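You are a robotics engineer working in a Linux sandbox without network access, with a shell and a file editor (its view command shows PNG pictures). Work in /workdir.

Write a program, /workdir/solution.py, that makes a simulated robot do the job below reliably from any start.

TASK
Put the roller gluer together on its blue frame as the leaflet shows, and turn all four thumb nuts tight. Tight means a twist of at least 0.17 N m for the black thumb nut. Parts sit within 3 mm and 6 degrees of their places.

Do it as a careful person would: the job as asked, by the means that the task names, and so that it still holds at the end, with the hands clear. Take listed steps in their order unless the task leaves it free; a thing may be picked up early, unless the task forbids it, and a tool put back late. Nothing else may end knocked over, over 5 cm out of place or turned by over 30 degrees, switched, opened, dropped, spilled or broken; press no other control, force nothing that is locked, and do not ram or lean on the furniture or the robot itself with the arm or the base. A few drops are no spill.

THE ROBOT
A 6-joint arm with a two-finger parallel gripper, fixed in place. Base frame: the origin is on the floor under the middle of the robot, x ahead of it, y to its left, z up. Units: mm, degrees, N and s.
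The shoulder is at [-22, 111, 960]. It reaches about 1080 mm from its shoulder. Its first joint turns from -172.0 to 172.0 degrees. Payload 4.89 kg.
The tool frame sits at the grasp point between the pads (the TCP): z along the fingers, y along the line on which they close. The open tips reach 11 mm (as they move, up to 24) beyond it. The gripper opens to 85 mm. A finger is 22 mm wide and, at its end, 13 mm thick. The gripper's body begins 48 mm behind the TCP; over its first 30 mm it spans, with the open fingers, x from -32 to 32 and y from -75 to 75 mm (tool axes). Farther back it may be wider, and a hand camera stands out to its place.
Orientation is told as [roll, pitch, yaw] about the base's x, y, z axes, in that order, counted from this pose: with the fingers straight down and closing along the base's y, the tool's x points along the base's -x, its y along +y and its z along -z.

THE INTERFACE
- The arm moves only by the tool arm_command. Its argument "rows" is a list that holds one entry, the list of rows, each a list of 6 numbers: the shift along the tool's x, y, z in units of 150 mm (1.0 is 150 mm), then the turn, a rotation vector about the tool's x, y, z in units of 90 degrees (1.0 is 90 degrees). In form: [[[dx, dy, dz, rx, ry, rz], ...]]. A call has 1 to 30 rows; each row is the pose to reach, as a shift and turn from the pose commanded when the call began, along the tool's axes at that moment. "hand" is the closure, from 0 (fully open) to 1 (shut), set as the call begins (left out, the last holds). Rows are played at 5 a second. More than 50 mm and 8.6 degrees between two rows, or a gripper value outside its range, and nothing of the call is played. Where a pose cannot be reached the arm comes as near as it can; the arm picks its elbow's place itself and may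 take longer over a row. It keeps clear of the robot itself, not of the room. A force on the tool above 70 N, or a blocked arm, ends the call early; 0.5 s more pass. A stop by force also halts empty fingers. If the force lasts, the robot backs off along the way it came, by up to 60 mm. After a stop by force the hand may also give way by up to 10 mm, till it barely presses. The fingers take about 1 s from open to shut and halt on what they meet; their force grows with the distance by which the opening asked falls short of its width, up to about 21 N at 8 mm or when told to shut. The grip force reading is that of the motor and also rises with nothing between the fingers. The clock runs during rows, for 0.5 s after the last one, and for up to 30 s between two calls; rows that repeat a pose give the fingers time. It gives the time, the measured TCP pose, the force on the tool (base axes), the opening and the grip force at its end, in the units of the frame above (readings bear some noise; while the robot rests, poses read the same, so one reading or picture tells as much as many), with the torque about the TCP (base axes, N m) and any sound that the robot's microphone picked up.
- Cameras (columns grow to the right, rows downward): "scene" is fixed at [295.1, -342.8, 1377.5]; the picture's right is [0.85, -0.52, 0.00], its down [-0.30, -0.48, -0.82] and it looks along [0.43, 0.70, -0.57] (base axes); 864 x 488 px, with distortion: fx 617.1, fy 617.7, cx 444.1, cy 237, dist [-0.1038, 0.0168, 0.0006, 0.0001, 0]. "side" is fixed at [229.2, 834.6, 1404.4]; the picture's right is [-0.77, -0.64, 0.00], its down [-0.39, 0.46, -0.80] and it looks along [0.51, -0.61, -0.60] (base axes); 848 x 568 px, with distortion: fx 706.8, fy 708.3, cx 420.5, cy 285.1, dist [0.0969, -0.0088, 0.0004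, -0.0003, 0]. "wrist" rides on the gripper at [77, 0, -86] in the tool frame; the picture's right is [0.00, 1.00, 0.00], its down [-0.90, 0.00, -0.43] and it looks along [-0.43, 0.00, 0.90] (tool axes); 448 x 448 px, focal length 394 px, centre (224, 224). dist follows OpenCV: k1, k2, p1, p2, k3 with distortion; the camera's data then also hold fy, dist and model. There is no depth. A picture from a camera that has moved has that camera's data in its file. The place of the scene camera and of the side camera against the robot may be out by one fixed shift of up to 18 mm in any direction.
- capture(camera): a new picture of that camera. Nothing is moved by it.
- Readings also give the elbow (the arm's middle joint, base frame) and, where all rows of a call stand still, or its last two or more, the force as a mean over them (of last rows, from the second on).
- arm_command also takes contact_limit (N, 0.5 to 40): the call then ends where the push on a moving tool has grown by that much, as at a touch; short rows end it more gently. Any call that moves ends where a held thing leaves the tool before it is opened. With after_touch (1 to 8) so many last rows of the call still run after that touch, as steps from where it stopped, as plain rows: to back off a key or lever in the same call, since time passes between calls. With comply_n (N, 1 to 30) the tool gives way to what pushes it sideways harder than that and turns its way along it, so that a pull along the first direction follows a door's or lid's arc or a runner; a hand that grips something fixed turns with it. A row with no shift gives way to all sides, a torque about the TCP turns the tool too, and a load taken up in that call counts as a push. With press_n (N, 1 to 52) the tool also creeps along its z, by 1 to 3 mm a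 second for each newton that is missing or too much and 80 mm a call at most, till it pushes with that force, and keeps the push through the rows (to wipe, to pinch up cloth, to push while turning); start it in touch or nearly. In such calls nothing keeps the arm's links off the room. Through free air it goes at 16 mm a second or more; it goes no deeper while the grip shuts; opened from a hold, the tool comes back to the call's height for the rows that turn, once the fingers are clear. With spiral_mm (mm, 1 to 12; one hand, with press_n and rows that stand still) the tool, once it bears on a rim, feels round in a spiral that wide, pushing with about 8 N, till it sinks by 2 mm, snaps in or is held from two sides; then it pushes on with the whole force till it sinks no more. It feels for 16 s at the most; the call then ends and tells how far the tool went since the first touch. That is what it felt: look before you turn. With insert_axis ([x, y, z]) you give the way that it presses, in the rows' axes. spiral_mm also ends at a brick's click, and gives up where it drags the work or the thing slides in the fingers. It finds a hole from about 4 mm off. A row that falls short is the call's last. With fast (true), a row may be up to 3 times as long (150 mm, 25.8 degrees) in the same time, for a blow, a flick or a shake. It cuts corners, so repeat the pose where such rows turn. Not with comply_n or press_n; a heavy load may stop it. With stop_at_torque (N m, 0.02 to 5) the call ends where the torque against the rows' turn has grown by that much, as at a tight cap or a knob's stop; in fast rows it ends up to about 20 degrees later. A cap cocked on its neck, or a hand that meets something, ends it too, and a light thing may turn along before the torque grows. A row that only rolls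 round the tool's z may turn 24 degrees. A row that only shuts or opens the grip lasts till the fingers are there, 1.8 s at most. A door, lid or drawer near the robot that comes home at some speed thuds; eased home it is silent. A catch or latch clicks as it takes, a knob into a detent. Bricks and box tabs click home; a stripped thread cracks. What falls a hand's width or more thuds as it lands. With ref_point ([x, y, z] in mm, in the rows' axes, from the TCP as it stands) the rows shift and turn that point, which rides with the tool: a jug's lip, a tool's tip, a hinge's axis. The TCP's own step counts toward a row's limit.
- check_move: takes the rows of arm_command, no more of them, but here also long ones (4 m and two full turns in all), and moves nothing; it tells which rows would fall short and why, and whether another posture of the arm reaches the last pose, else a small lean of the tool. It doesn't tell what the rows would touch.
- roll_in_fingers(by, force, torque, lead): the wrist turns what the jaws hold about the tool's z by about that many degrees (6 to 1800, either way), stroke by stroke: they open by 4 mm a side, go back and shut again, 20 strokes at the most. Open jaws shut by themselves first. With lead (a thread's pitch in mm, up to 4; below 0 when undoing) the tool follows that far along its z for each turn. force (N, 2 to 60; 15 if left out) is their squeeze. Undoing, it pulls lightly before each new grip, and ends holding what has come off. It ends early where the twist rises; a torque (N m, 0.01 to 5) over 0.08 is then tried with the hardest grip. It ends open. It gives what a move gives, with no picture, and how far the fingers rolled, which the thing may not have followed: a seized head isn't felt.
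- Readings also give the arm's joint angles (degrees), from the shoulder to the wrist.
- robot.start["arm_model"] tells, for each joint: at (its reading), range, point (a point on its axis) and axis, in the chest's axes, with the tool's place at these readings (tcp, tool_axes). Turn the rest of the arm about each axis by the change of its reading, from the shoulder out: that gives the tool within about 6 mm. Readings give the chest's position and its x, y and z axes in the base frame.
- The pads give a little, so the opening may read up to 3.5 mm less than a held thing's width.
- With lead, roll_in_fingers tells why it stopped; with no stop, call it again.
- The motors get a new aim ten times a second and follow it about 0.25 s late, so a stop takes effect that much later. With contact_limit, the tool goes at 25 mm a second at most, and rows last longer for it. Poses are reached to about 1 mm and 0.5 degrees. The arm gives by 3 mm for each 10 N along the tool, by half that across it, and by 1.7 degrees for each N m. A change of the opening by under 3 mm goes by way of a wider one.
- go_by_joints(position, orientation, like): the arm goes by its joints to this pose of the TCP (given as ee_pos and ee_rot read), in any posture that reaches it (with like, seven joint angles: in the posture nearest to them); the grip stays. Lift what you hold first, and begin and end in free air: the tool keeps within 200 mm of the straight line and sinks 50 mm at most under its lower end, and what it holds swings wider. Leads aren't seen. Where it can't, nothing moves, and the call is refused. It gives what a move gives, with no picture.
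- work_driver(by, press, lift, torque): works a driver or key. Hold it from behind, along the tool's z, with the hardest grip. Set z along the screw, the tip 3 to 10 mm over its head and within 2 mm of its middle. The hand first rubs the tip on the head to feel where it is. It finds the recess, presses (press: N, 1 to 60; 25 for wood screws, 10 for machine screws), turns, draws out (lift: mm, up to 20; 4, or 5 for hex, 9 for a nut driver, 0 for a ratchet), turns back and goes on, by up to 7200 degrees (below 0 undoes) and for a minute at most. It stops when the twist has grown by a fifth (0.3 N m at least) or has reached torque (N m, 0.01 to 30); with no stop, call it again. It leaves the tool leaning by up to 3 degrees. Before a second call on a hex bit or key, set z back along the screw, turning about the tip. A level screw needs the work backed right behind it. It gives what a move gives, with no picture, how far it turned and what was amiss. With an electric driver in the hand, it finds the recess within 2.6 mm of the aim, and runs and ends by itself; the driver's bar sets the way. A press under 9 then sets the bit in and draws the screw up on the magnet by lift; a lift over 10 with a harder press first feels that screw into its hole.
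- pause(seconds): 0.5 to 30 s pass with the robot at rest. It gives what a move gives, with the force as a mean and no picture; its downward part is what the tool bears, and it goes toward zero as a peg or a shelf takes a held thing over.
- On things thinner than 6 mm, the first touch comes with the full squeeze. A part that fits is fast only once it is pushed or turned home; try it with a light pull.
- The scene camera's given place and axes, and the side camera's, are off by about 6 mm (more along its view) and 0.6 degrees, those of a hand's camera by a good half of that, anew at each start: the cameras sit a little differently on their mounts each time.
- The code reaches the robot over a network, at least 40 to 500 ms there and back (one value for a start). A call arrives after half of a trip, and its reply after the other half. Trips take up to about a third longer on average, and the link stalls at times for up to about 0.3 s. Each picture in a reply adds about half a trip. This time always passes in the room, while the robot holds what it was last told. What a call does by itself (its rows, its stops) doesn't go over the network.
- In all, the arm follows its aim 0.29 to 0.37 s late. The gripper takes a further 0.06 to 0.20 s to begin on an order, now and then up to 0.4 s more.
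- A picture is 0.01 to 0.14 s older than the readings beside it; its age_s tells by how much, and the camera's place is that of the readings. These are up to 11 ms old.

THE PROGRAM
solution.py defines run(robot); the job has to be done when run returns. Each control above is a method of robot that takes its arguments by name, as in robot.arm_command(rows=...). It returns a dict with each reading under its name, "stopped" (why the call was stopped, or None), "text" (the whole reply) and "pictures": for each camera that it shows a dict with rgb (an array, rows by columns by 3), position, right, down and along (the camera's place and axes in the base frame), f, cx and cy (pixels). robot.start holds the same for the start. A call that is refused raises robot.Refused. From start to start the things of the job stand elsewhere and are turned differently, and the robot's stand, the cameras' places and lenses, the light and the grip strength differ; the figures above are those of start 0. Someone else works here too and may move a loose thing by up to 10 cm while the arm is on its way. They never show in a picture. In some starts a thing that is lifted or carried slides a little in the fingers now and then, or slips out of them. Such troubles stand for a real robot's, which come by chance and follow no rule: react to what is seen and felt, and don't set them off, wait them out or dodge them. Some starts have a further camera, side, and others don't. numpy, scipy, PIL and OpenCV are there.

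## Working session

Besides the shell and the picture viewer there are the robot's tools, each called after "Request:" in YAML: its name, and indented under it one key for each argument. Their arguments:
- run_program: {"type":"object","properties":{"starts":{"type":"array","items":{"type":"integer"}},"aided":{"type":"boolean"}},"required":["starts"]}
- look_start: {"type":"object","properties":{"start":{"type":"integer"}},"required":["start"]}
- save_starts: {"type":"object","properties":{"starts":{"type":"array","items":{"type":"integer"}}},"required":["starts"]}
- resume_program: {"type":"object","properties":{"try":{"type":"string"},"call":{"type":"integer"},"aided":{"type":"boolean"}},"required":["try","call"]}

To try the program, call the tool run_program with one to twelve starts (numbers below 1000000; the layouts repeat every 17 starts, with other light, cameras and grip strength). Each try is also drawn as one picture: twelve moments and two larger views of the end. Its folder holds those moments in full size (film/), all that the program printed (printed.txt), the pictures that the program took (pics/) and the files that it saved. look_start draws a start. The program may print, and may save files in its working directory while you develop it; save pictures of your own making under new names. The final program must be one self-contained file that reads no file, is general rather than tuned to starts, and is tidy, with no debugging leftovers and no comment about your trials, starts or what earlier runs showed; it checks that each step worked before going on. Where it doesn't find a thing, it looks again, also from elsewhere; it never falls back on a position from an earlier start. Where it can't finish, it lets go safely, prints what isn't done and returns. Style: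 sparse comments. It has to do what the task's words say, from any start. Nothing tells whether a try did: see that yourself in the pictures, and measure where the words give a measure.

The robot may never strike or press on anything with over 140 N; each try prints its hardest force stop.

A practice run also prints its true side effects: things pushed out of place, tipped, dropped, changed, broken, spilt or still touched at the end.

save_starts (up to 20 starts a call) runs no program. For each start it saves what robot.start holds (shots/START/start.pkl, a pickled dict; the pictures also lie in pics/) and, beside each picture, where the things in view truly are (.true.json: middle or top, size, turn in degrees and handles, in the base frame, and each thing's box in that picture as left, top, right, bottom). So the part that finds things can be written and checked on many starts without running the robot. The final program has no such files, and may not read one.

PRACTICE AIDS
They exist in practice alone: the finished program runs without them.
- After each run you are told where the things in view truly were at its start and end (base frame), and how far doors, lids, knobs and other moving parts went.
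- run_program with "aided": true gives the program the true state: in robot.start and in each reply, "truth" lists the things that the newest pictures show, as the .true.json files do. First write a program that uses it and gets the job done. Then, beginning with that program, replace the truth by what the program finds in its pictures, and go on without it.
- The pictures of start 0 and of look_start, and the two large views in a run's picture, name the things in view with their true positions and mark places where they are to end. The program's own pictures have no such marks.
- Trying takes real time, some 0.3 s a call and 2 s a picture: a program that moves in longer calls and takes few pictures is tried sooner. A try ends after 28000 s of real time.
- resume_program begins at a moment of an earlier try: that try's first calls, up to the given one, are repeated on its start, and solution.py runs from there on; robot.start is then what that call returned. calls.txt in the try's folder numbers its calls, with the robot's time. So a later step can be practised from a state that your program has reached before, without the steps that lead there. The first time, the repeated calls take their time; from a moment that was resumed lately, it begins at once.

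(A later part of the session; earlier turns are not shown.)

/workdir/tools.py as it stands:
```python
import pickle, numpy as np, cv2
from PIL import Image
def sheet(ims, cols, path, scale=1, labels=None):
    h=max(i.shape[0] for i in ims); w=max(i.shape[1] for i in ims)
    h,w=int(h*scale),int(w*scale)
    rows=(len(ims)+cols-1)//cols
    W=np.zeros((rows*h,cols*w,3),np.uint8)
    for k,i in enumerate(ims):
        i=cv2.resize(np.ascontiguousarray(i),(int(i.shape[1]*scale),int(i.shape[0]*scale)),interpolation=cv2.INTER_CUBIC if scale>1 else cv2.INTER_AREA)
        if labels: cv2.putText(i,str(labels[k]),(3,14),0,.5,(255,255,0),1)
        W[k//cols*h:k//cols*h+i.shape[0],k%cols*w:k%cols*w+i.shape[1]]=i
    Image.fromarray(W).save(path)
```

```bash
cd /workdir && cat > sv.py <<'E'
import pickle,sys,numpy as np
from tools import sheet
s=int(sys.argv[1])
sh=pickle.load(open(f'runs/011_start{s}/shots.pkl','rb'))
sheet([x[1]['rgb'] for x in sh],4,'pics/sv.png',1,[x[0] for x in sh])
E
python sv.py 2 && ls shots/2 shots/2/pics && cat shots/2/pics/000_scene.true.json | head -60
```

```text
shots/2:
pics
start.pkl

shots/2/pics:
000_scene.json
000_scene.png
000_scene.true.json
000_side.json
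000_side.png
000_side.true.json
000_wrist.json
000_wrist.png
000_wrist.true.json
{"time_s": 0.0, "things": [{"name": "brass lower bearing", "centre": [497.0, 417.0, 750.0], "size": [19.0, 34.0, 21.0], "yaw": -174.0, "tilt": 0, "foot_top_z": [740.0, 761.0], "box": [359, 202, 379, 223]}, {"name": "brass lower bearing", "centre": [440.0, 68.0, 750.0], "size": [19.0, 34.0, 21.0], "yaw": -139.0, "tilt": 0, "foot_top_z": [740.0, 761.0], "box": [443, 339, 468, 361]}, {"name": "white middle bearing", "centre": [485.0, 125.0, 760.0], "size": [19.0, 34.0, 41.0], "yaw": 90.0, "tilt": 0, "foot_top_z": [740.0, 781.0], "box": [443, 291, 469, 325]}, {"name": "white middle bearing", "centre": [825.0, 343.0, 760.0], "size": [19.0, 34.0, 41.0], "yaw": -36.0, "tilt": 0, "foot_top_z": [740.0, 781.0], "box": [518, 153, 530, 179]}, {"name": "red top bearing", "centre": [553.0, 476.0, 750.0], "size": [19.0, 34.0, 21.0], "yaw": -107.0, "tilt": 0, "foot_top_z": [740.0, 761.0], "box": [368, 178, 388, 194]}, {"name": "red top bearing", "centre": [787.0, 462.0, 750.0], "size": [19.0, 34.0, 21.0], "yaw": 123.0, "tilt": 0, "foot_top_z": [740.0, 761.0], "box": [467, 141, 480, 159]}, {"name": "orange glue pan", "centre": [593.0, 403.0, 752.0], "size": [44.0, 70.0, 24.0], "yaw": -117.0, "tilt": 0, "foot_top_z": [740.0, 764.0], "box": [396, 183, 434, 210]}, {"name": "brass glue roller", "centre": [581.0, 112.0, 773.0], "size": [153.0, 47.0, 47.0], "yaw": -77.0, "tilt": 10, "foot_top_z": [737.0, 809.0], "box": [470, 251, 555, 320]}, {"name": "green press roller", "centre": [740.0, 95.0, 756.0], "size": [126.0, 32.0, 32.0], "yaw": -175.0, "tilt": 0, "foot_top_z": [740.0, 772.0], "box": [558, 234, 607, 272]}, {"name": "silver bridge plate", "centre": [751.0, -5.0, 753.0], "size": [128.0, 58.0, 26.0], "yaw":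 145.0, "tilt": 0, "foot_top_z": [740.0, 766.0], "box": [588, 274, 673, 304]}, {"name": "yellow rubber buffer", "centre": [620.0, 0.0, 745.0], "size": [18.0, 18.0, 10.0], "yaw": -126.0, "tilt": 0, "foot_top_z": [740.0, 750.0], "box": [567, 318, 579, 330]}, {"name": "yellow rubber buffer", "centre": [437.0, -19.0, 745.0], "size": [18.0, 18.0, 10.0], "yaw": -9.0, "tilt": 0, "foot_top_z": [740.0, 750.0], "box": [484, 386, 497, 402]}, {"name": "cream feed plate", "centre": [550.0, 48.0, 745.0], "size": [58.0, 102.0, 10.0], "yaw": -174.0, "tilt": 0, "foot_top_z": [740.0, 750.0], "box": [482, 296, 556, 358]}, {"name": "purple guide bar", "centre": [722.0, 396.0, 747.0], "size": [18.0, 80.0, 14.0], "yaw": -80.0, "tilt": 0, "foot_top_z": [740.0, 754.0], "box": [452, 164, 485, 190]}, {"name": "black thumb nut", "centre": [446.0, -60.0, 748.0], "size": [24.0, 23.0, 16.0], "yaw": -149.0, "tilt": 0, "foot_top_z": [740.0, 756.0], "box": [505, 401, 524, 419]}, {"name": "black thumb nut", "centre": [474.0, 259.0, 748.0], "size": [24.0, 23.0, 16.0], "yaw": 8.0, "tilt": 0, "foot_top_z": [740.0, 756.0], "box": [397, 259, 410, 273]}]}
```

View /workdir/pics/sv.png

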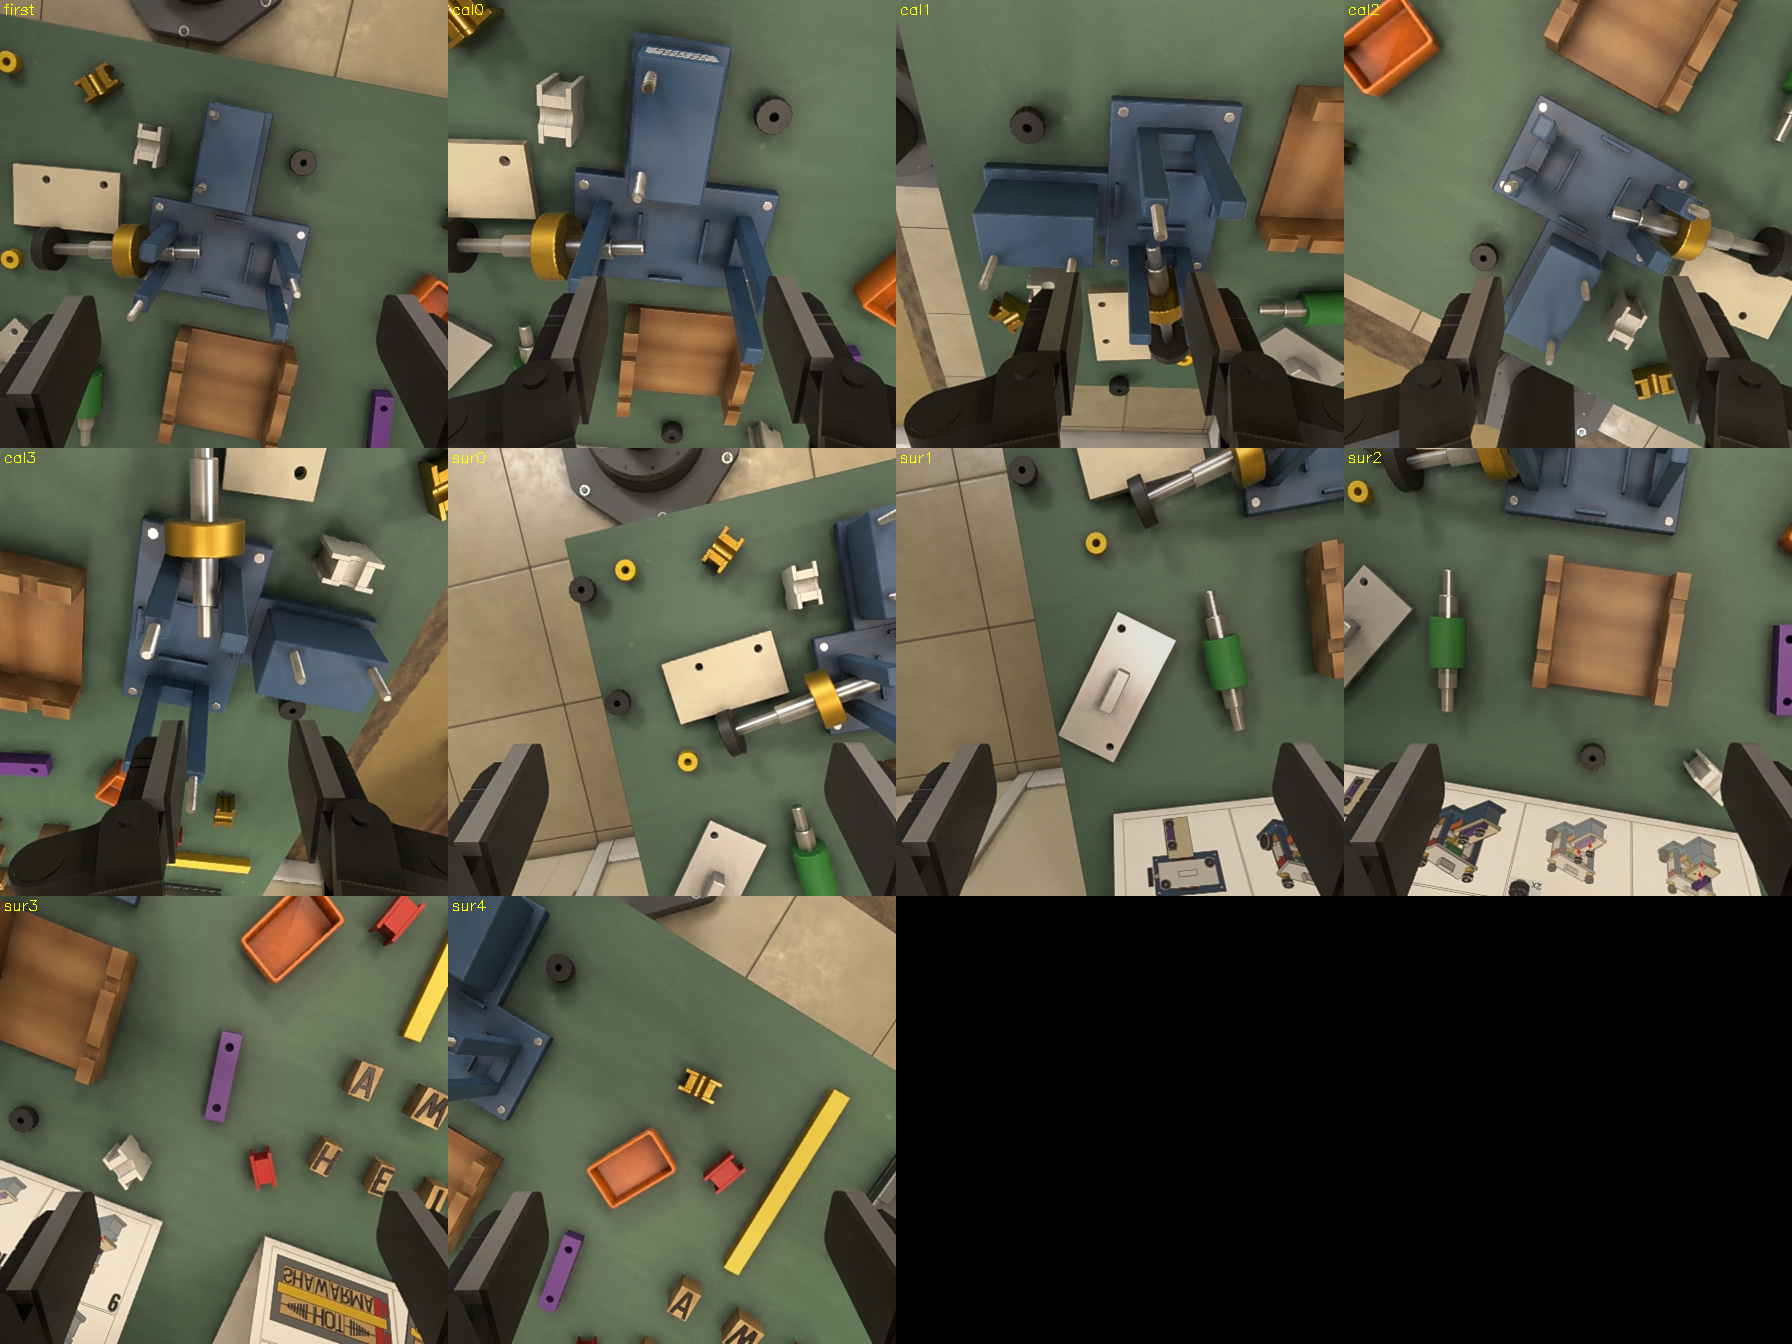

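View /workdir/start0/pics/000_scene.png

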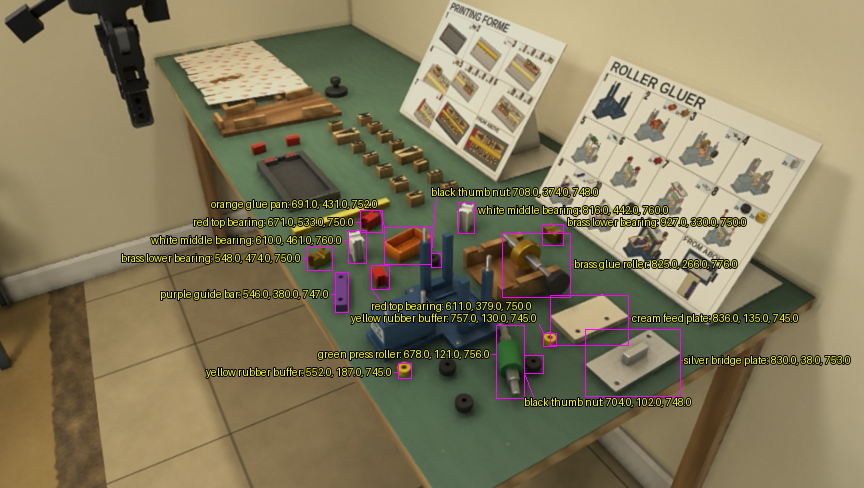

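Request:
run_program:
  starts: [0,10,11,12,13,14,15,16]
  aided: true

```text
start 0: the program ran to its end; ended at 38 s after 21 calls; force stops 0; side effects: none; picture: runs/012_start0/film.png
truly, at the start (base frame, mm): brass lower bearing middle [927.0, 330.0, 750.0], turned 179.0 degrees; brass lower bearing middle [548.0, 474.0, 750.0], turned 107.0 degrees; white middle bearing middle [610.0, 461.0, 760.0], turned 171.0 degrees; white middle bearing middle [816.0, 442.0, 760.0], turned 128.0 degrees; red top bearing middle [611.0, 379.0, 750.0], turned -11.0 degrees; red top bearing middle [671.0, 533.0, 750.0], turned 111.0 degrees; orange glue pan middle [691.0, 431.0, 752.0], turned -78.0 degrees; brass glue roller middle [825.0, 266.0, 776.0], turned -93.0 degrees; green press roller middle [678.0, 121.0, 756.0], turned 62.0 degrees; silver bridge plate middle [830.0, 38.0, 753.0], turned 1.0 degrees; yellow rubber buffer middle [552.0, 187.0, 745.0], turned -122.0 degrees; yellow rubber buffer middle [757.0, 130.0, 745.0], turned 97.0 degrees; cream feed plate middle [836.0, 135.0, 745.0], turned -92.0 degrees; purple guide bar middle [546.0, 380.0, 747.0], turned 156.0 degrees; black thumb nut middle [704.0, 102.0, 748.0], turned 46.0 degrees; black thumb nut middle [708.0, 374.0, 748.0], turned 97.0 degrees
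truly, at the end (base frame, mm): brass lower bearing middle [927.0, 330.0, 750.0], turned 179.0 degrees; brass lower bearing middle [548.0, 474.0, 750.0], turned 107.0 degrees; white middle bearing middle [610.0, 461.0, 760.0], turned 171.0 degrees; white middle bearing middle [816.0, 442.0, 760.0], turned 128.0 degrees; red top bearing middle [611.0, 379.0, 750.0], turned -11.0 degrees; red top bearing middle [671.0, 533.0, 750.0], turned 111.0 degrees; orange glue pan middle [691.0, 431.0, 752.0], turned -78.0 degrees; brass glue roller middle [825.0, 266.0, 776.0], turned -93.0 degrees; green press roller middle [678.0, 121.0, 756.0], turned 62.0 degrees; silver bridge plate middle [830.0, 38.0, 753.0], turned 1.0 degrees; yellow rubber buffer middle [552.0, 187.0, 745.0], turned -122.0 degrees; yellow rubber buffer middle [757.0, 130.0, 745.0], turned 97.0 degrees; cream feed plate middle [836.0, 135.0, 745.0], turned -92.0 degrees; purple guide bar middle [546.0, 380.0, 747.0], turned 156.0 degrees; black thumb nut middle [704.0, 102.0, 748.0], turned 46.0 degrees; black thumb nut middle [708.0, 374.0, 748.0], turned 97.0 degrees

start 10: the program ran to its end; ended at 38 s after 21 calls; force stops 0; side effects: none; picture: runs/012_start10/film.png
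truly, at the start (base frame, mm): brass lower bearing middle [629.0, 395.0, 750.0], turned 125.0 degrees; brass lower bearing middle [816.0, 475.0, 750.0], turned 52.0 degrees; white middle bearing middle [927.0, 491.0, 760.0], turned -136.0 degrees; white middle bearing middle [719.0, 123.0, 760.0], turned 104.0 degrees; red top bearing middle [688.0, 390.0, 750.0], turned 61.0 degrees; red top bearing middle [973.0, 269.0, 750.0], turned 105.0 degrees; orange glue pan middle [628.0, 507.0, 752.0], turned -75.0 degrees; brass glue roller middle [869.0, 205.0, 764.0], turned 178.0 degrees; green press roller middle [846.0, 370.0, 756.0], turned 180.0 degrees; silver bridge plate middle [836.0, 44.0, 753.0], turned 0.0 degrees; yellow rubber buffer middle [651.0, 317.0, 745.0], turned 19.0 degrees; yellow rubber buffer middle [584.0, 128.0, 745.0], turned -168.0 degrees; cream feed plate middle [865.0, 134.0, 745.0], turned -92.0 degrees; purple guide bar middle [973.0, 357.0, 747.0], turned -145.0 degrees; black thumb nut middle [570.0, 50.0, 748.0], turned -102.0 degrees; black thumb nut middle [643.0, 144.0, 748.0], turned 129.0 degrees
truly, at the end (base frame, mm): brass lower bearing middle [629.0, 395.0, 750.0], turned 125.0 degrees; brass lower bearing middle [816.0, 475.0, 750.0], turned 52.0 degrees; white middle bearing middle [927.0, 491.0, 760.0], turned -136.0 degrees; white middle bearing middle [719.0, 123.0, 760.0], turned 104.0 degrees; red top bearing middle [688.0, 390.0, 750.0], turned 61.0 degrees; red top bearing middle [973.0, 269.0, 750.0], turned 105.0 degrees; orange glue pan middle [628.0, 507.0, 752.0], turned -75.0 degrees; brass glue roller middle [869.0, 205.0, 764.0], turned 178.0 degrees; green press roller middle [846.0, 370.0,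 756.0], turned 180.0 degrees; silver bridge plate middle [836.0, 44.0, 753.0], turned 0.0 degrees; yellow rubber buffer middle [651.0, 317.0, 745.0], turned 19.0 degrees; yellow rubber buffer middle [584.0, 128.0, 745.0], turned -168.0 degrees; cream feed plate middle [865.0, 134.0, 745.0], turned -92.0 degrees; purple guide bar middle [973.0, 357.0, 747.0], turned -145.0 degrees; black thumb nut middle [570.0, 50.0, 748.0], turned -102.0 degrees; black thumb nut middle [643.0, 144.0, 748.0], turned 129.0 degrees

start 11: the program ran to its end; ended at 34 s after 21 calls; force stops 0; side effects: none; picture: runs/012_start11/film.png
truly, at the start (base frame, mm): brass lower bearing middle [814.0, -334.0, 750.0], turned 25.0 degrees; brass lower bearing middle [478.0, -242.0, 750.0], turned -34.0 degrees; white middle bearing middle [642.0, -624.0, 760.0], turned -59.0 degrees; white middle bearing middle [730.0, -281.0, 760.0], turned -60.0 degrees; red top bearing middle [610.0, -283.0, 750.0], turned -173.0 degrees; red top bearing middle [776.0, -411.0, 750.0], turned 129.0 degrees; orange glue pan middle [738.0, -540.0, 752.0], turned 21.0 degrees; brass glue roller middle [573.0, -530.0, 776.0], turned -178.0 degrees; green press roller middle [482.0, -418.0, 768.0], turned -58.0 degrees; silver bridge plate middle [343.0, -459.0, 753.0], turned -87.0 degrees; yellow rubber buffer middle [424.0, -273.0, 745.0], turned -77.0 degrees; yellow rubber buffer middle [365.0, -234.0, 745.0], turned 136.0 degrees; cream feed plate middle [444.0, -498.0, 745.0], turned 9.0 degrees; purple guide bar middle [688.0, -352.0, 747.0], turned -79.0 degrees; black thumb nut middle [540.0, -213.0, 748.0], turned 34.0 degrees; black thumb nut middle [464.0, -357.0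, 748.0], turned -67.0 degrees
truly, at the end (base frame, mm): brass lower bearing middle [814.0, -334.0, 750.0], turned 25.0 degrees; brass lower bearing middle [478.0, -242.0, 750.0], turned -34.0 degrees; white middle bearing middle [642.0, -624.0, 760.0], turned -59.0 degrees; white middle bearing middle [730.0, -281.0, 760.0], turned -60.0 degrees; red top bearing middle [610.0, -283.0, 750.0], turned -173.0 degrees; red top bearing middle [776.0, -411.0, 750.0], turned 129.0 degrees; orange glue pan middle [738.0, -540.0, 752.0], turned 21.0 degrees; brass glue roller middle [573.0, -530.0, 776.0], turned -178.0 degrees; green press roller middle [482.0, -418.0, 768.0], turned -58.0 degrees; silver bridge plate middle [343.0, -459.0, 753.0], turned -87.0 degrees; yellow rubber buffer middle [424.0, -273.0, 745.0], turned -77.0 degrees; yellow rubber buffer middle [365.0, -234.0, 745.0], turned 136.0 degrees; cream feed plate middle [444.0, -498.0, 745.0], turned 9.0 degrees; purple guide bar middle [688.0, -352.0, 747.0], turned -79.0 degrees; black thumb nut middle [540.0, -213.0, 748.0], turned 34.0 degrees; black thumb nut middle [464.0, -357.0, 748.0], turned -67.0 degrees

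start 12: the program ran to its end; ended at 36 s after 21 calls; force stops 0; side effects: none; picture: runs/012_start12/film.png
truly, at the start (base frame, mm): brass lower bearing middle [831.0, 410.0, 750.0], turned 4.0 degrees; brass lower bearing middle [694.0, 455.0, 750.0], turned -16.0 degrees; white middle bearing middle [774.0, 494.0, 760.0], turned -142.0 degrees; white middle bearing middle [783.0, 628.0, 760.0], turned -146.0 degrees; red top bearing middle [692.0, 564.0, 750.0], turned -76.0 degrees; red top bearing middle [829.0, 568.0, 750.0], turned -156.0 degrees; orange glue pan middle [953.0, 580.0, 752.0], turned 17.0 degrees; brass glue roller middle [842.0, 300.0, 764.0], turned 92.0 degrees; green press roller middle [621.0, 281.0, 756.0], turned 85.0 degrees; silver bridge plate middle [922.0, 168.0, 753.0], turned -5.0 degrees; yellow rubber buffer middle [813.0, 179.0, 745.0], turned 96.0 degrees; yellow rubber buffer middle [1011.0, 276.0, 745.0], turned 78.0 degrees; cream feed plate middle [936.0, 266.0, 745.0], turned -94.0 degrees; purple guide bar middle [969.0, 483.0, 747.0], turned -88.0 degrees; black thumb nut middle [740.0, 164.0, 748.0], turned -34.0 degrees; black thumb nut middle [696.0, 268.0, 748.0], turned 49.0 degrees
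truly, at the end (base frame, mm): brass lower bearing middle [831.0, 410.0, 750.0], turned 4.0 degrees; brass lower bearing middle [694.0, 455.0, 750.0], turned -16.0 degrees; white middle bearing middle [774.0, 494.0, 760.0], turned -142.0 degrees; white middle bearing middle [783.0, 628.0, 760.0], turned -146.0 degrees; red top bearing middle [692.0, 564.0, 750.0], turned -76.0 degrees; red top bearing middle [829.0, 568.0, 750.0], turned -156.0 degrees; orange glue pan middle [953.0, 580.0, 752.0], turned 17.0 degrees; brass glue roller middle [842.0, 300.0, 764.0], turned 92.0 degrees; green press roller middle [621.0, 281.0, 756.0], turned 85.0 degrees; silver bridge plate middle [922.0, 168.0, 753.0], turned -5.0 degrees; yellow rubber buffer middle [813.0, 179.0, 745.0], turned 96.0 degrees; yellow rubber buffer middle [1011.0, 276.0, 745.0], turned 78.0 degrees; cream feed plate middle [936.0, 266.0, 745.0], turned -94.0 degrees; purple guide bar middle [969.0, 483.0, 747.0], turned -88.0 degrees; black thumb nut middle [740.0, 164.0, 748.0], turned -34.0 degrees; black thumb nut middle [696.0, 268.0, 748.0], turned 49.0 degrees

start 13: the program ran to its end; ended at 38 s after 21 calls; force stops 0; side effects: none; picture: runs/012_start13/film.png
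truly, at the start (base frame, mm): brass lower bearing middle [751.0, 478.0, 750.0], turned 55.0 degrees; brass lower bearing middle [571.0, 463.0, 750.0], turned 128.0 degrees; white middle bearing middle [562.0, 414.0, 760.0], turned 73.0 degrees; white middle bearing middle [693.0, 476.0, 760.0], turned -4.0 degrees; red top bearing middle [538.0, 604.0, 750.0], turned 1.0 degrees; red top bearing middle [834.0, 564.0, 750.0], turned 58.0 degrees; orange glue pan middle [911.0, 588.0, 752.0], turned -92.0 degrees; brass glue roller middle [903.0, 328.0, 764.0], turned -70.0 degrees; green press roller middle [747.0, 372.0, 761.0], turned 55.0 degrees; silver bridge plate middle [821.0, 153.0, 753.0], turned -14.0 degrees; yellow rubber buffer middle [592.0, 271.0, 745.0], turned -28.0 degrees; yellow rubber buffer middle [545.0, 162.0, 745.0], turned -38.0 degrees; cream feed plate middle [855.0, 251.0, 745.0], turned -81.0 degrees; purple guide bar middle [609.0, 574.0, 747.0], turned -164.0 degrees; black thumb nut middle [675.0, 222.0, 748.0], turned -2.0 degrees; black thumb nut middle [621.0, 198.0, 748.0], turned 170.0 degrees
truly, at the end (base frame, mm): brass lower bearing middle [751.0, 478.0, 750.0], turned 55.0 degrees; brass lower bearing middle [571.0, 463.0, 750.0], turned 128.0 degrees; white middle bearing middle [562.0, 414.0, 760.0], turned 73.0 degrees; white middle bearing middle [693.0, 476.0, 760.0], turned -4.0 degrees; red top bearing middle [538.0, 604.0, 750.0], turned 1.0 degrees; red top bearing middle [834.0, 564.0, 750.0], turned 58.0 degrees; orange glue pan middle [911.0, 588.0, 752.0], turned -92.0 degrees; brass glue roller middle [903.0, 328.0, 764.0], turned -70.0 degrees; green press roller middle [747.0, 372.0, 761.0], turned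 55.0 degrees; silver bridge plate middle [821.0, 153.0, 753.0], turned -14.0 degrees; yellow rubber buffer middle [592.0, 271.0, 745.0], turned -28.0 degrees; yellow rubber buffer middle [545.0, 162.0, 745.0], turned -38.0 degrees; cream feed plate middle [855.0, 251.0, 745.0], turned -81.0 degrees; purple guide bar middle [609.0, 574.0, 747.0], turned -164.0 degrees; black thumb nut middle [675.0, 222.0, 748.0], turned -2.0 degrees; black thumb nut middle [621.0, 198.0, 748.0], turned 170.0 degrees

start 14: the program ran to its end; ended at 44 s after 21 calls; force stops 0; side effects: none; picture: runs/012_start14/film.png
truly, at the start (base frame, mm): brass lower bearing middle [799.0, -145.0, 750.0], turned 80.0 degrees; brass lower bearing middle [809.0, 162.0, 750.0], turned -138.0 degrees; white middle bearing middle [572.0, -152.0, 760.0], turned -179.0 degrees; white middle bearing middle [759.0, -24.0, 760.0], turned -166.0 degrees; red top bearing middle [683.0, 188.0, 750.0], turned -171.0 degrees; red top bearing middle [677.0, -171.0, 750.0], turned 157.0 degrees; orange glue pan middle [852.0, -56.0, 752.0], turned -12.0 degrees; brass glue roller middle [527.0, 121.0, 764.0], turned -104.0 degrees; green press roller middle [870.0, 74.0, 756.0], turned 166.0 degrees; silver bridge plate middle [397.0, -54.0, 753.0], turned -100.0 degrees; yellow rubber buffer middle [480.0, 175.0, 745.0], turned -114.0 degrees; yellow rubber buffer middle [352.0, 178.0, 745.0], turned 175.0 degrees; cream feed plate middle [502.0, -70.0, 745.0], turned -171.0 degrees; purple guide bar middle [748.0, -129.0, 747.0], turned 10.0 degrees; black thumb nut middle [519.0, 239.0, 748.0], turned 17.0 degrees; black thumb nut middle [404.0, 127.0, 748.0], turned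 -157.0 degrees
truly, at the end (base frame, mm): brass lower bearing middle [799.0, -145.0, 750.0], turned 80.0 degrees; brass lower bearing middle [809.0, 162.0, 750.0], turned -138.0 degrees; white middle bearing middle [572.0, -152.0, 760.0], turned -179.0 degrees; white middle bearing middle [759.0, -24.0, 760.0], turned -166.0 degrees; red top bearing middle [683.0, 188.0, 750.0], turned -171.0 degrees; red top bearing middle [677.0, -171.0, 750.0], turned 157.0 degrees; orange glue pan middle [852.0, -56.0, 752.0], turned -12.0 degrees; brass glue roller middle [527.0, 121.0, 764.0], turned -104.0 degrees; green press roller middle [870.0, 74.0, 756.0], turned 166.0 degrees; silver bridge plate middle [397.0, -54.0, 753.0], turned -100.0 degrees; yellow rubber buffer middle [480.0, 175.0, 745.0], turned -114.0 degrees; yellow rubber buffer middle [352.0, 178.0, 745.0], turned 175.0 degrees; cream feed plate middle [502.0, -70.0, 745.0], turned -171.0 degrees; purple guide bar middle [748.0, -129.0, 747.0], turned 10.0 degrees; black thumb nut middle [519.0, 239.0, 748.0], turned 17.0 degrees; black thumb nut middle [404.0, 127.0, 748.0], turned -157.0 degrees

start 15: the program ran to its end; ended at 40 s after 21 calls; force stops 0; side effects: none; picture: runs/012_start15/film.png
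truly, at the start (base frame, mm): brass lower bearing middle [708.0, 451.0, 750.0], turned -137.0 degrees; brass lower bearing middle [599.0, 193.0, 750.0], turned -146.0 degrees; white middle bearing middle [852.0, 450.0, 760.0], turned 49.0 degrees; white middle bearing middle [632.0, 441.0, 760.0], turned -108.0 degrees; red top bearing middle [913.0, 494.0, 750.0], turned 111.0 degrees; red top bearing middle [768.0, 508.0, 750.0], turned -40.0 degrees; orange glue pan middle [636.0, 365.0, 752.0], turned -78.0 degrees; brass glue roller middle [875.0, 68.0, 764.0], turned 104.0 degrees; green press roller middle [674.0, 74.0, 756.0], turned -145.0 degrees; silver bridge plate middle [919.0, 115.0, 753.0], turned 115.0 degrees; yellow rubber buffer middle [731.0, 132.0, 745.0], turned 43.0 degrees; yellow rubber buffer middle [785.0, 34.0, 745.0], turned 102.0 degrees; cream feed plate middle [803.0, 149.0, 745.0], turned 171.0 degrees; purple guide bar middle [963.0, 398.0, 747.0], turned -9.0 degrees; black thumb nut middle [581.0, 19.0, 748.0], turned 97.0 degrees; black thumb nut middle [576.0, 108.0, 748.0], turned 71.0 degrees
truly, at the end (base frame, mm): brass lower bearing middle [708.0, 451.0, 750.0], turned -137.0 degrees; brass lower bearing middle [599.0, 193.0, 750.0], turned -146.0 degrees; white middle bearing middle [852.0, 450.0, 760.0], turned 49.0 degrees; white middle bearing middle [632.0, 441.0, 760.0], turned -108.0 degrees; red top bearing middle [913.0, 494.0, 750.0], turned 111.0 degrees; red top bearing middle [768.0, 508.0, 750.0], turned -40.0 degrees; orange glue pan middle [636.0, 365.0, 752.0], turned -78.0 degrees; brass glue roller middle [875.0, 68.0, 764.0], turned 104.0 degrees; green press roller middle [674.0, 74.0, 756.0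], turned -145.0 degrees; silver bridge plate middle [919.0, 115.0, 753.0], turned 115.0 degrees; yellow rubber buffer middle [731.0, 132.0, 745.0], turned 43.0 degrees; yellow rubber buffer middle [785.0, 34.0, 745.0], turned 102.0 degrees; cream feed plate middle [803.0, 149.0, 745.0], turned 171.0 degrees; purple guide bar middle [963.0, 398.0, 747.0], turned -9.0 degrees; black thumb nut middle [581.0, 19.0, 748.0], turned 97.0 degrees; black thumb nut middle [576.0, 108.0, 748.0], turned 71.0 degrees

start 16: the program ran to its end; ended at 42 s after 21 calls; force stops 0; side effects: none; picture: runs/012_start16/film.png
truly, at the start (base frame, mm): brass lower bearing middle [596.0, 81.0, 750.0], turned -98.0 degrees; brass lower bearing middle [686.0, 353.0, 750.0], turned -53.0 degrees; white middle bearing middle [617.0, 342.0, 760.0], turned -165.0 degrees; white middle bearing middle [927.0, 15.0, 760.0], turned -11.0 degrees; red top bearing middle [696.0, 406.0, 750.0], turned 60.0 degrees; red top bearing middle [616.0, 426.0, 750.0], turned 0.0 degrees; orange glue pan middle [556.0, 415.0, 752.0], turned 176.0 degrees; brass glue roller middle [630.0, -18.0, 764.0], turned 44.0 degrees; green press roller middle [783.0, 354.0, 756.0], turned -76.0 degrees; silver bridge plate middle [800.0, -45.0, 753.0], turned -2.0 degrees; yellow rubber buffer middle [729.0, 162.0, 745.0], turned -13.0 degrees; yellow rubber buffer middle [720.0, 70.0, 745.0], turned 91.0 degrees; cream feed plate middle [802.0, 55.0, 745.0], turned -73.0 degrees; purple guide bar middle [891.0, 357.0, 747.0], turned -37.0 degrees; black thumb nut middle [591.0, 209.0, 748.0], turned -61.0 degrees; black thumb nut middle [518.0, -5.0, 748.0], turned -129.0 degrees
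truly, at the end (base frame, mm): brass lower bearing middle [596.0, 81.0, 750.0], turned -98.0 degrees; brass lower bearing middle [686.0, 353.0, 750.0], turned -53.0 degrees; white middle bearing middle [617.0, 342.0, 760.0], turned -165.0 degrees; white middle bearing middle [927.0, 15.0, 760.0], turned -11.0 degrees; red top bearing middle [696.0, 406.0, 750.0], turned 60.0 degrees; red top bearing middle [616.0, 426.0, 750.0], turned 0.0 degrees; orange glue pan middle [556.0, 415.0, 752.0], turned 176.0 degrees; brass glue roller middle [630.0, -18.0, 764.0], turned 44.0 degrees; green press roller middle [783.0, 354.0, 756.0], turned -76.0 degrees; silver bridge plate middle [800.0, -45.0, 753.0], turned -2.0 degrees; yellow rubber buffer middle [729.0, 162.0, 745.0], turned -13.0 degrees; yellow rubber buffer middle [720.0, 70.0, 745.0], turned 91.0 degrees; cream feed plate middle [802.0, 55.0, 745.0], turned -73.0 degrees; purple guide bar middle [891.0, 357.0, 747.0], turned -37.0 degrees; black thumb nut middle [591.0, 209.0, 748.0], turned -61.0 degrees; black thumb nut middle [518.0, -5.0, 748.0], turned -129.0 degrees
```

```bash
cd /workdir && cat > ld.py <<'E'
import pickle, glob, json, numpy as np
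def shots(s):
    return pickle.load(open(glob.glob(f'runs/01[12]_start{s}/shots.pkl')[0],'rb'))
def start(s):
    return pickle.load(open(f'shots/{s}/start.pkl','rb'))
def truth(s):
    out={}
    for c in ('scene','side','wrist'):
        try:
            for t in json.load(open(f'shots/{s}/pics/000_{c}.true.json'))['things']: out[(t['name'],tuple(t['centre']))]=t
        except FileNotFoundError: pass
    return list(out.values())
E
python -c "
import ld
from tools import sheet
ims=[];lab=[]
for s in range(17):
    sh=ld.shots(s); ims.append(sh[0][1]['rgb']); lab.append(f'{s} {sh[0][0]} n={len(sh)}')
sheet(ims,5,'pics/sv.png',.85,lab)
"
```

```text
(no output)
```

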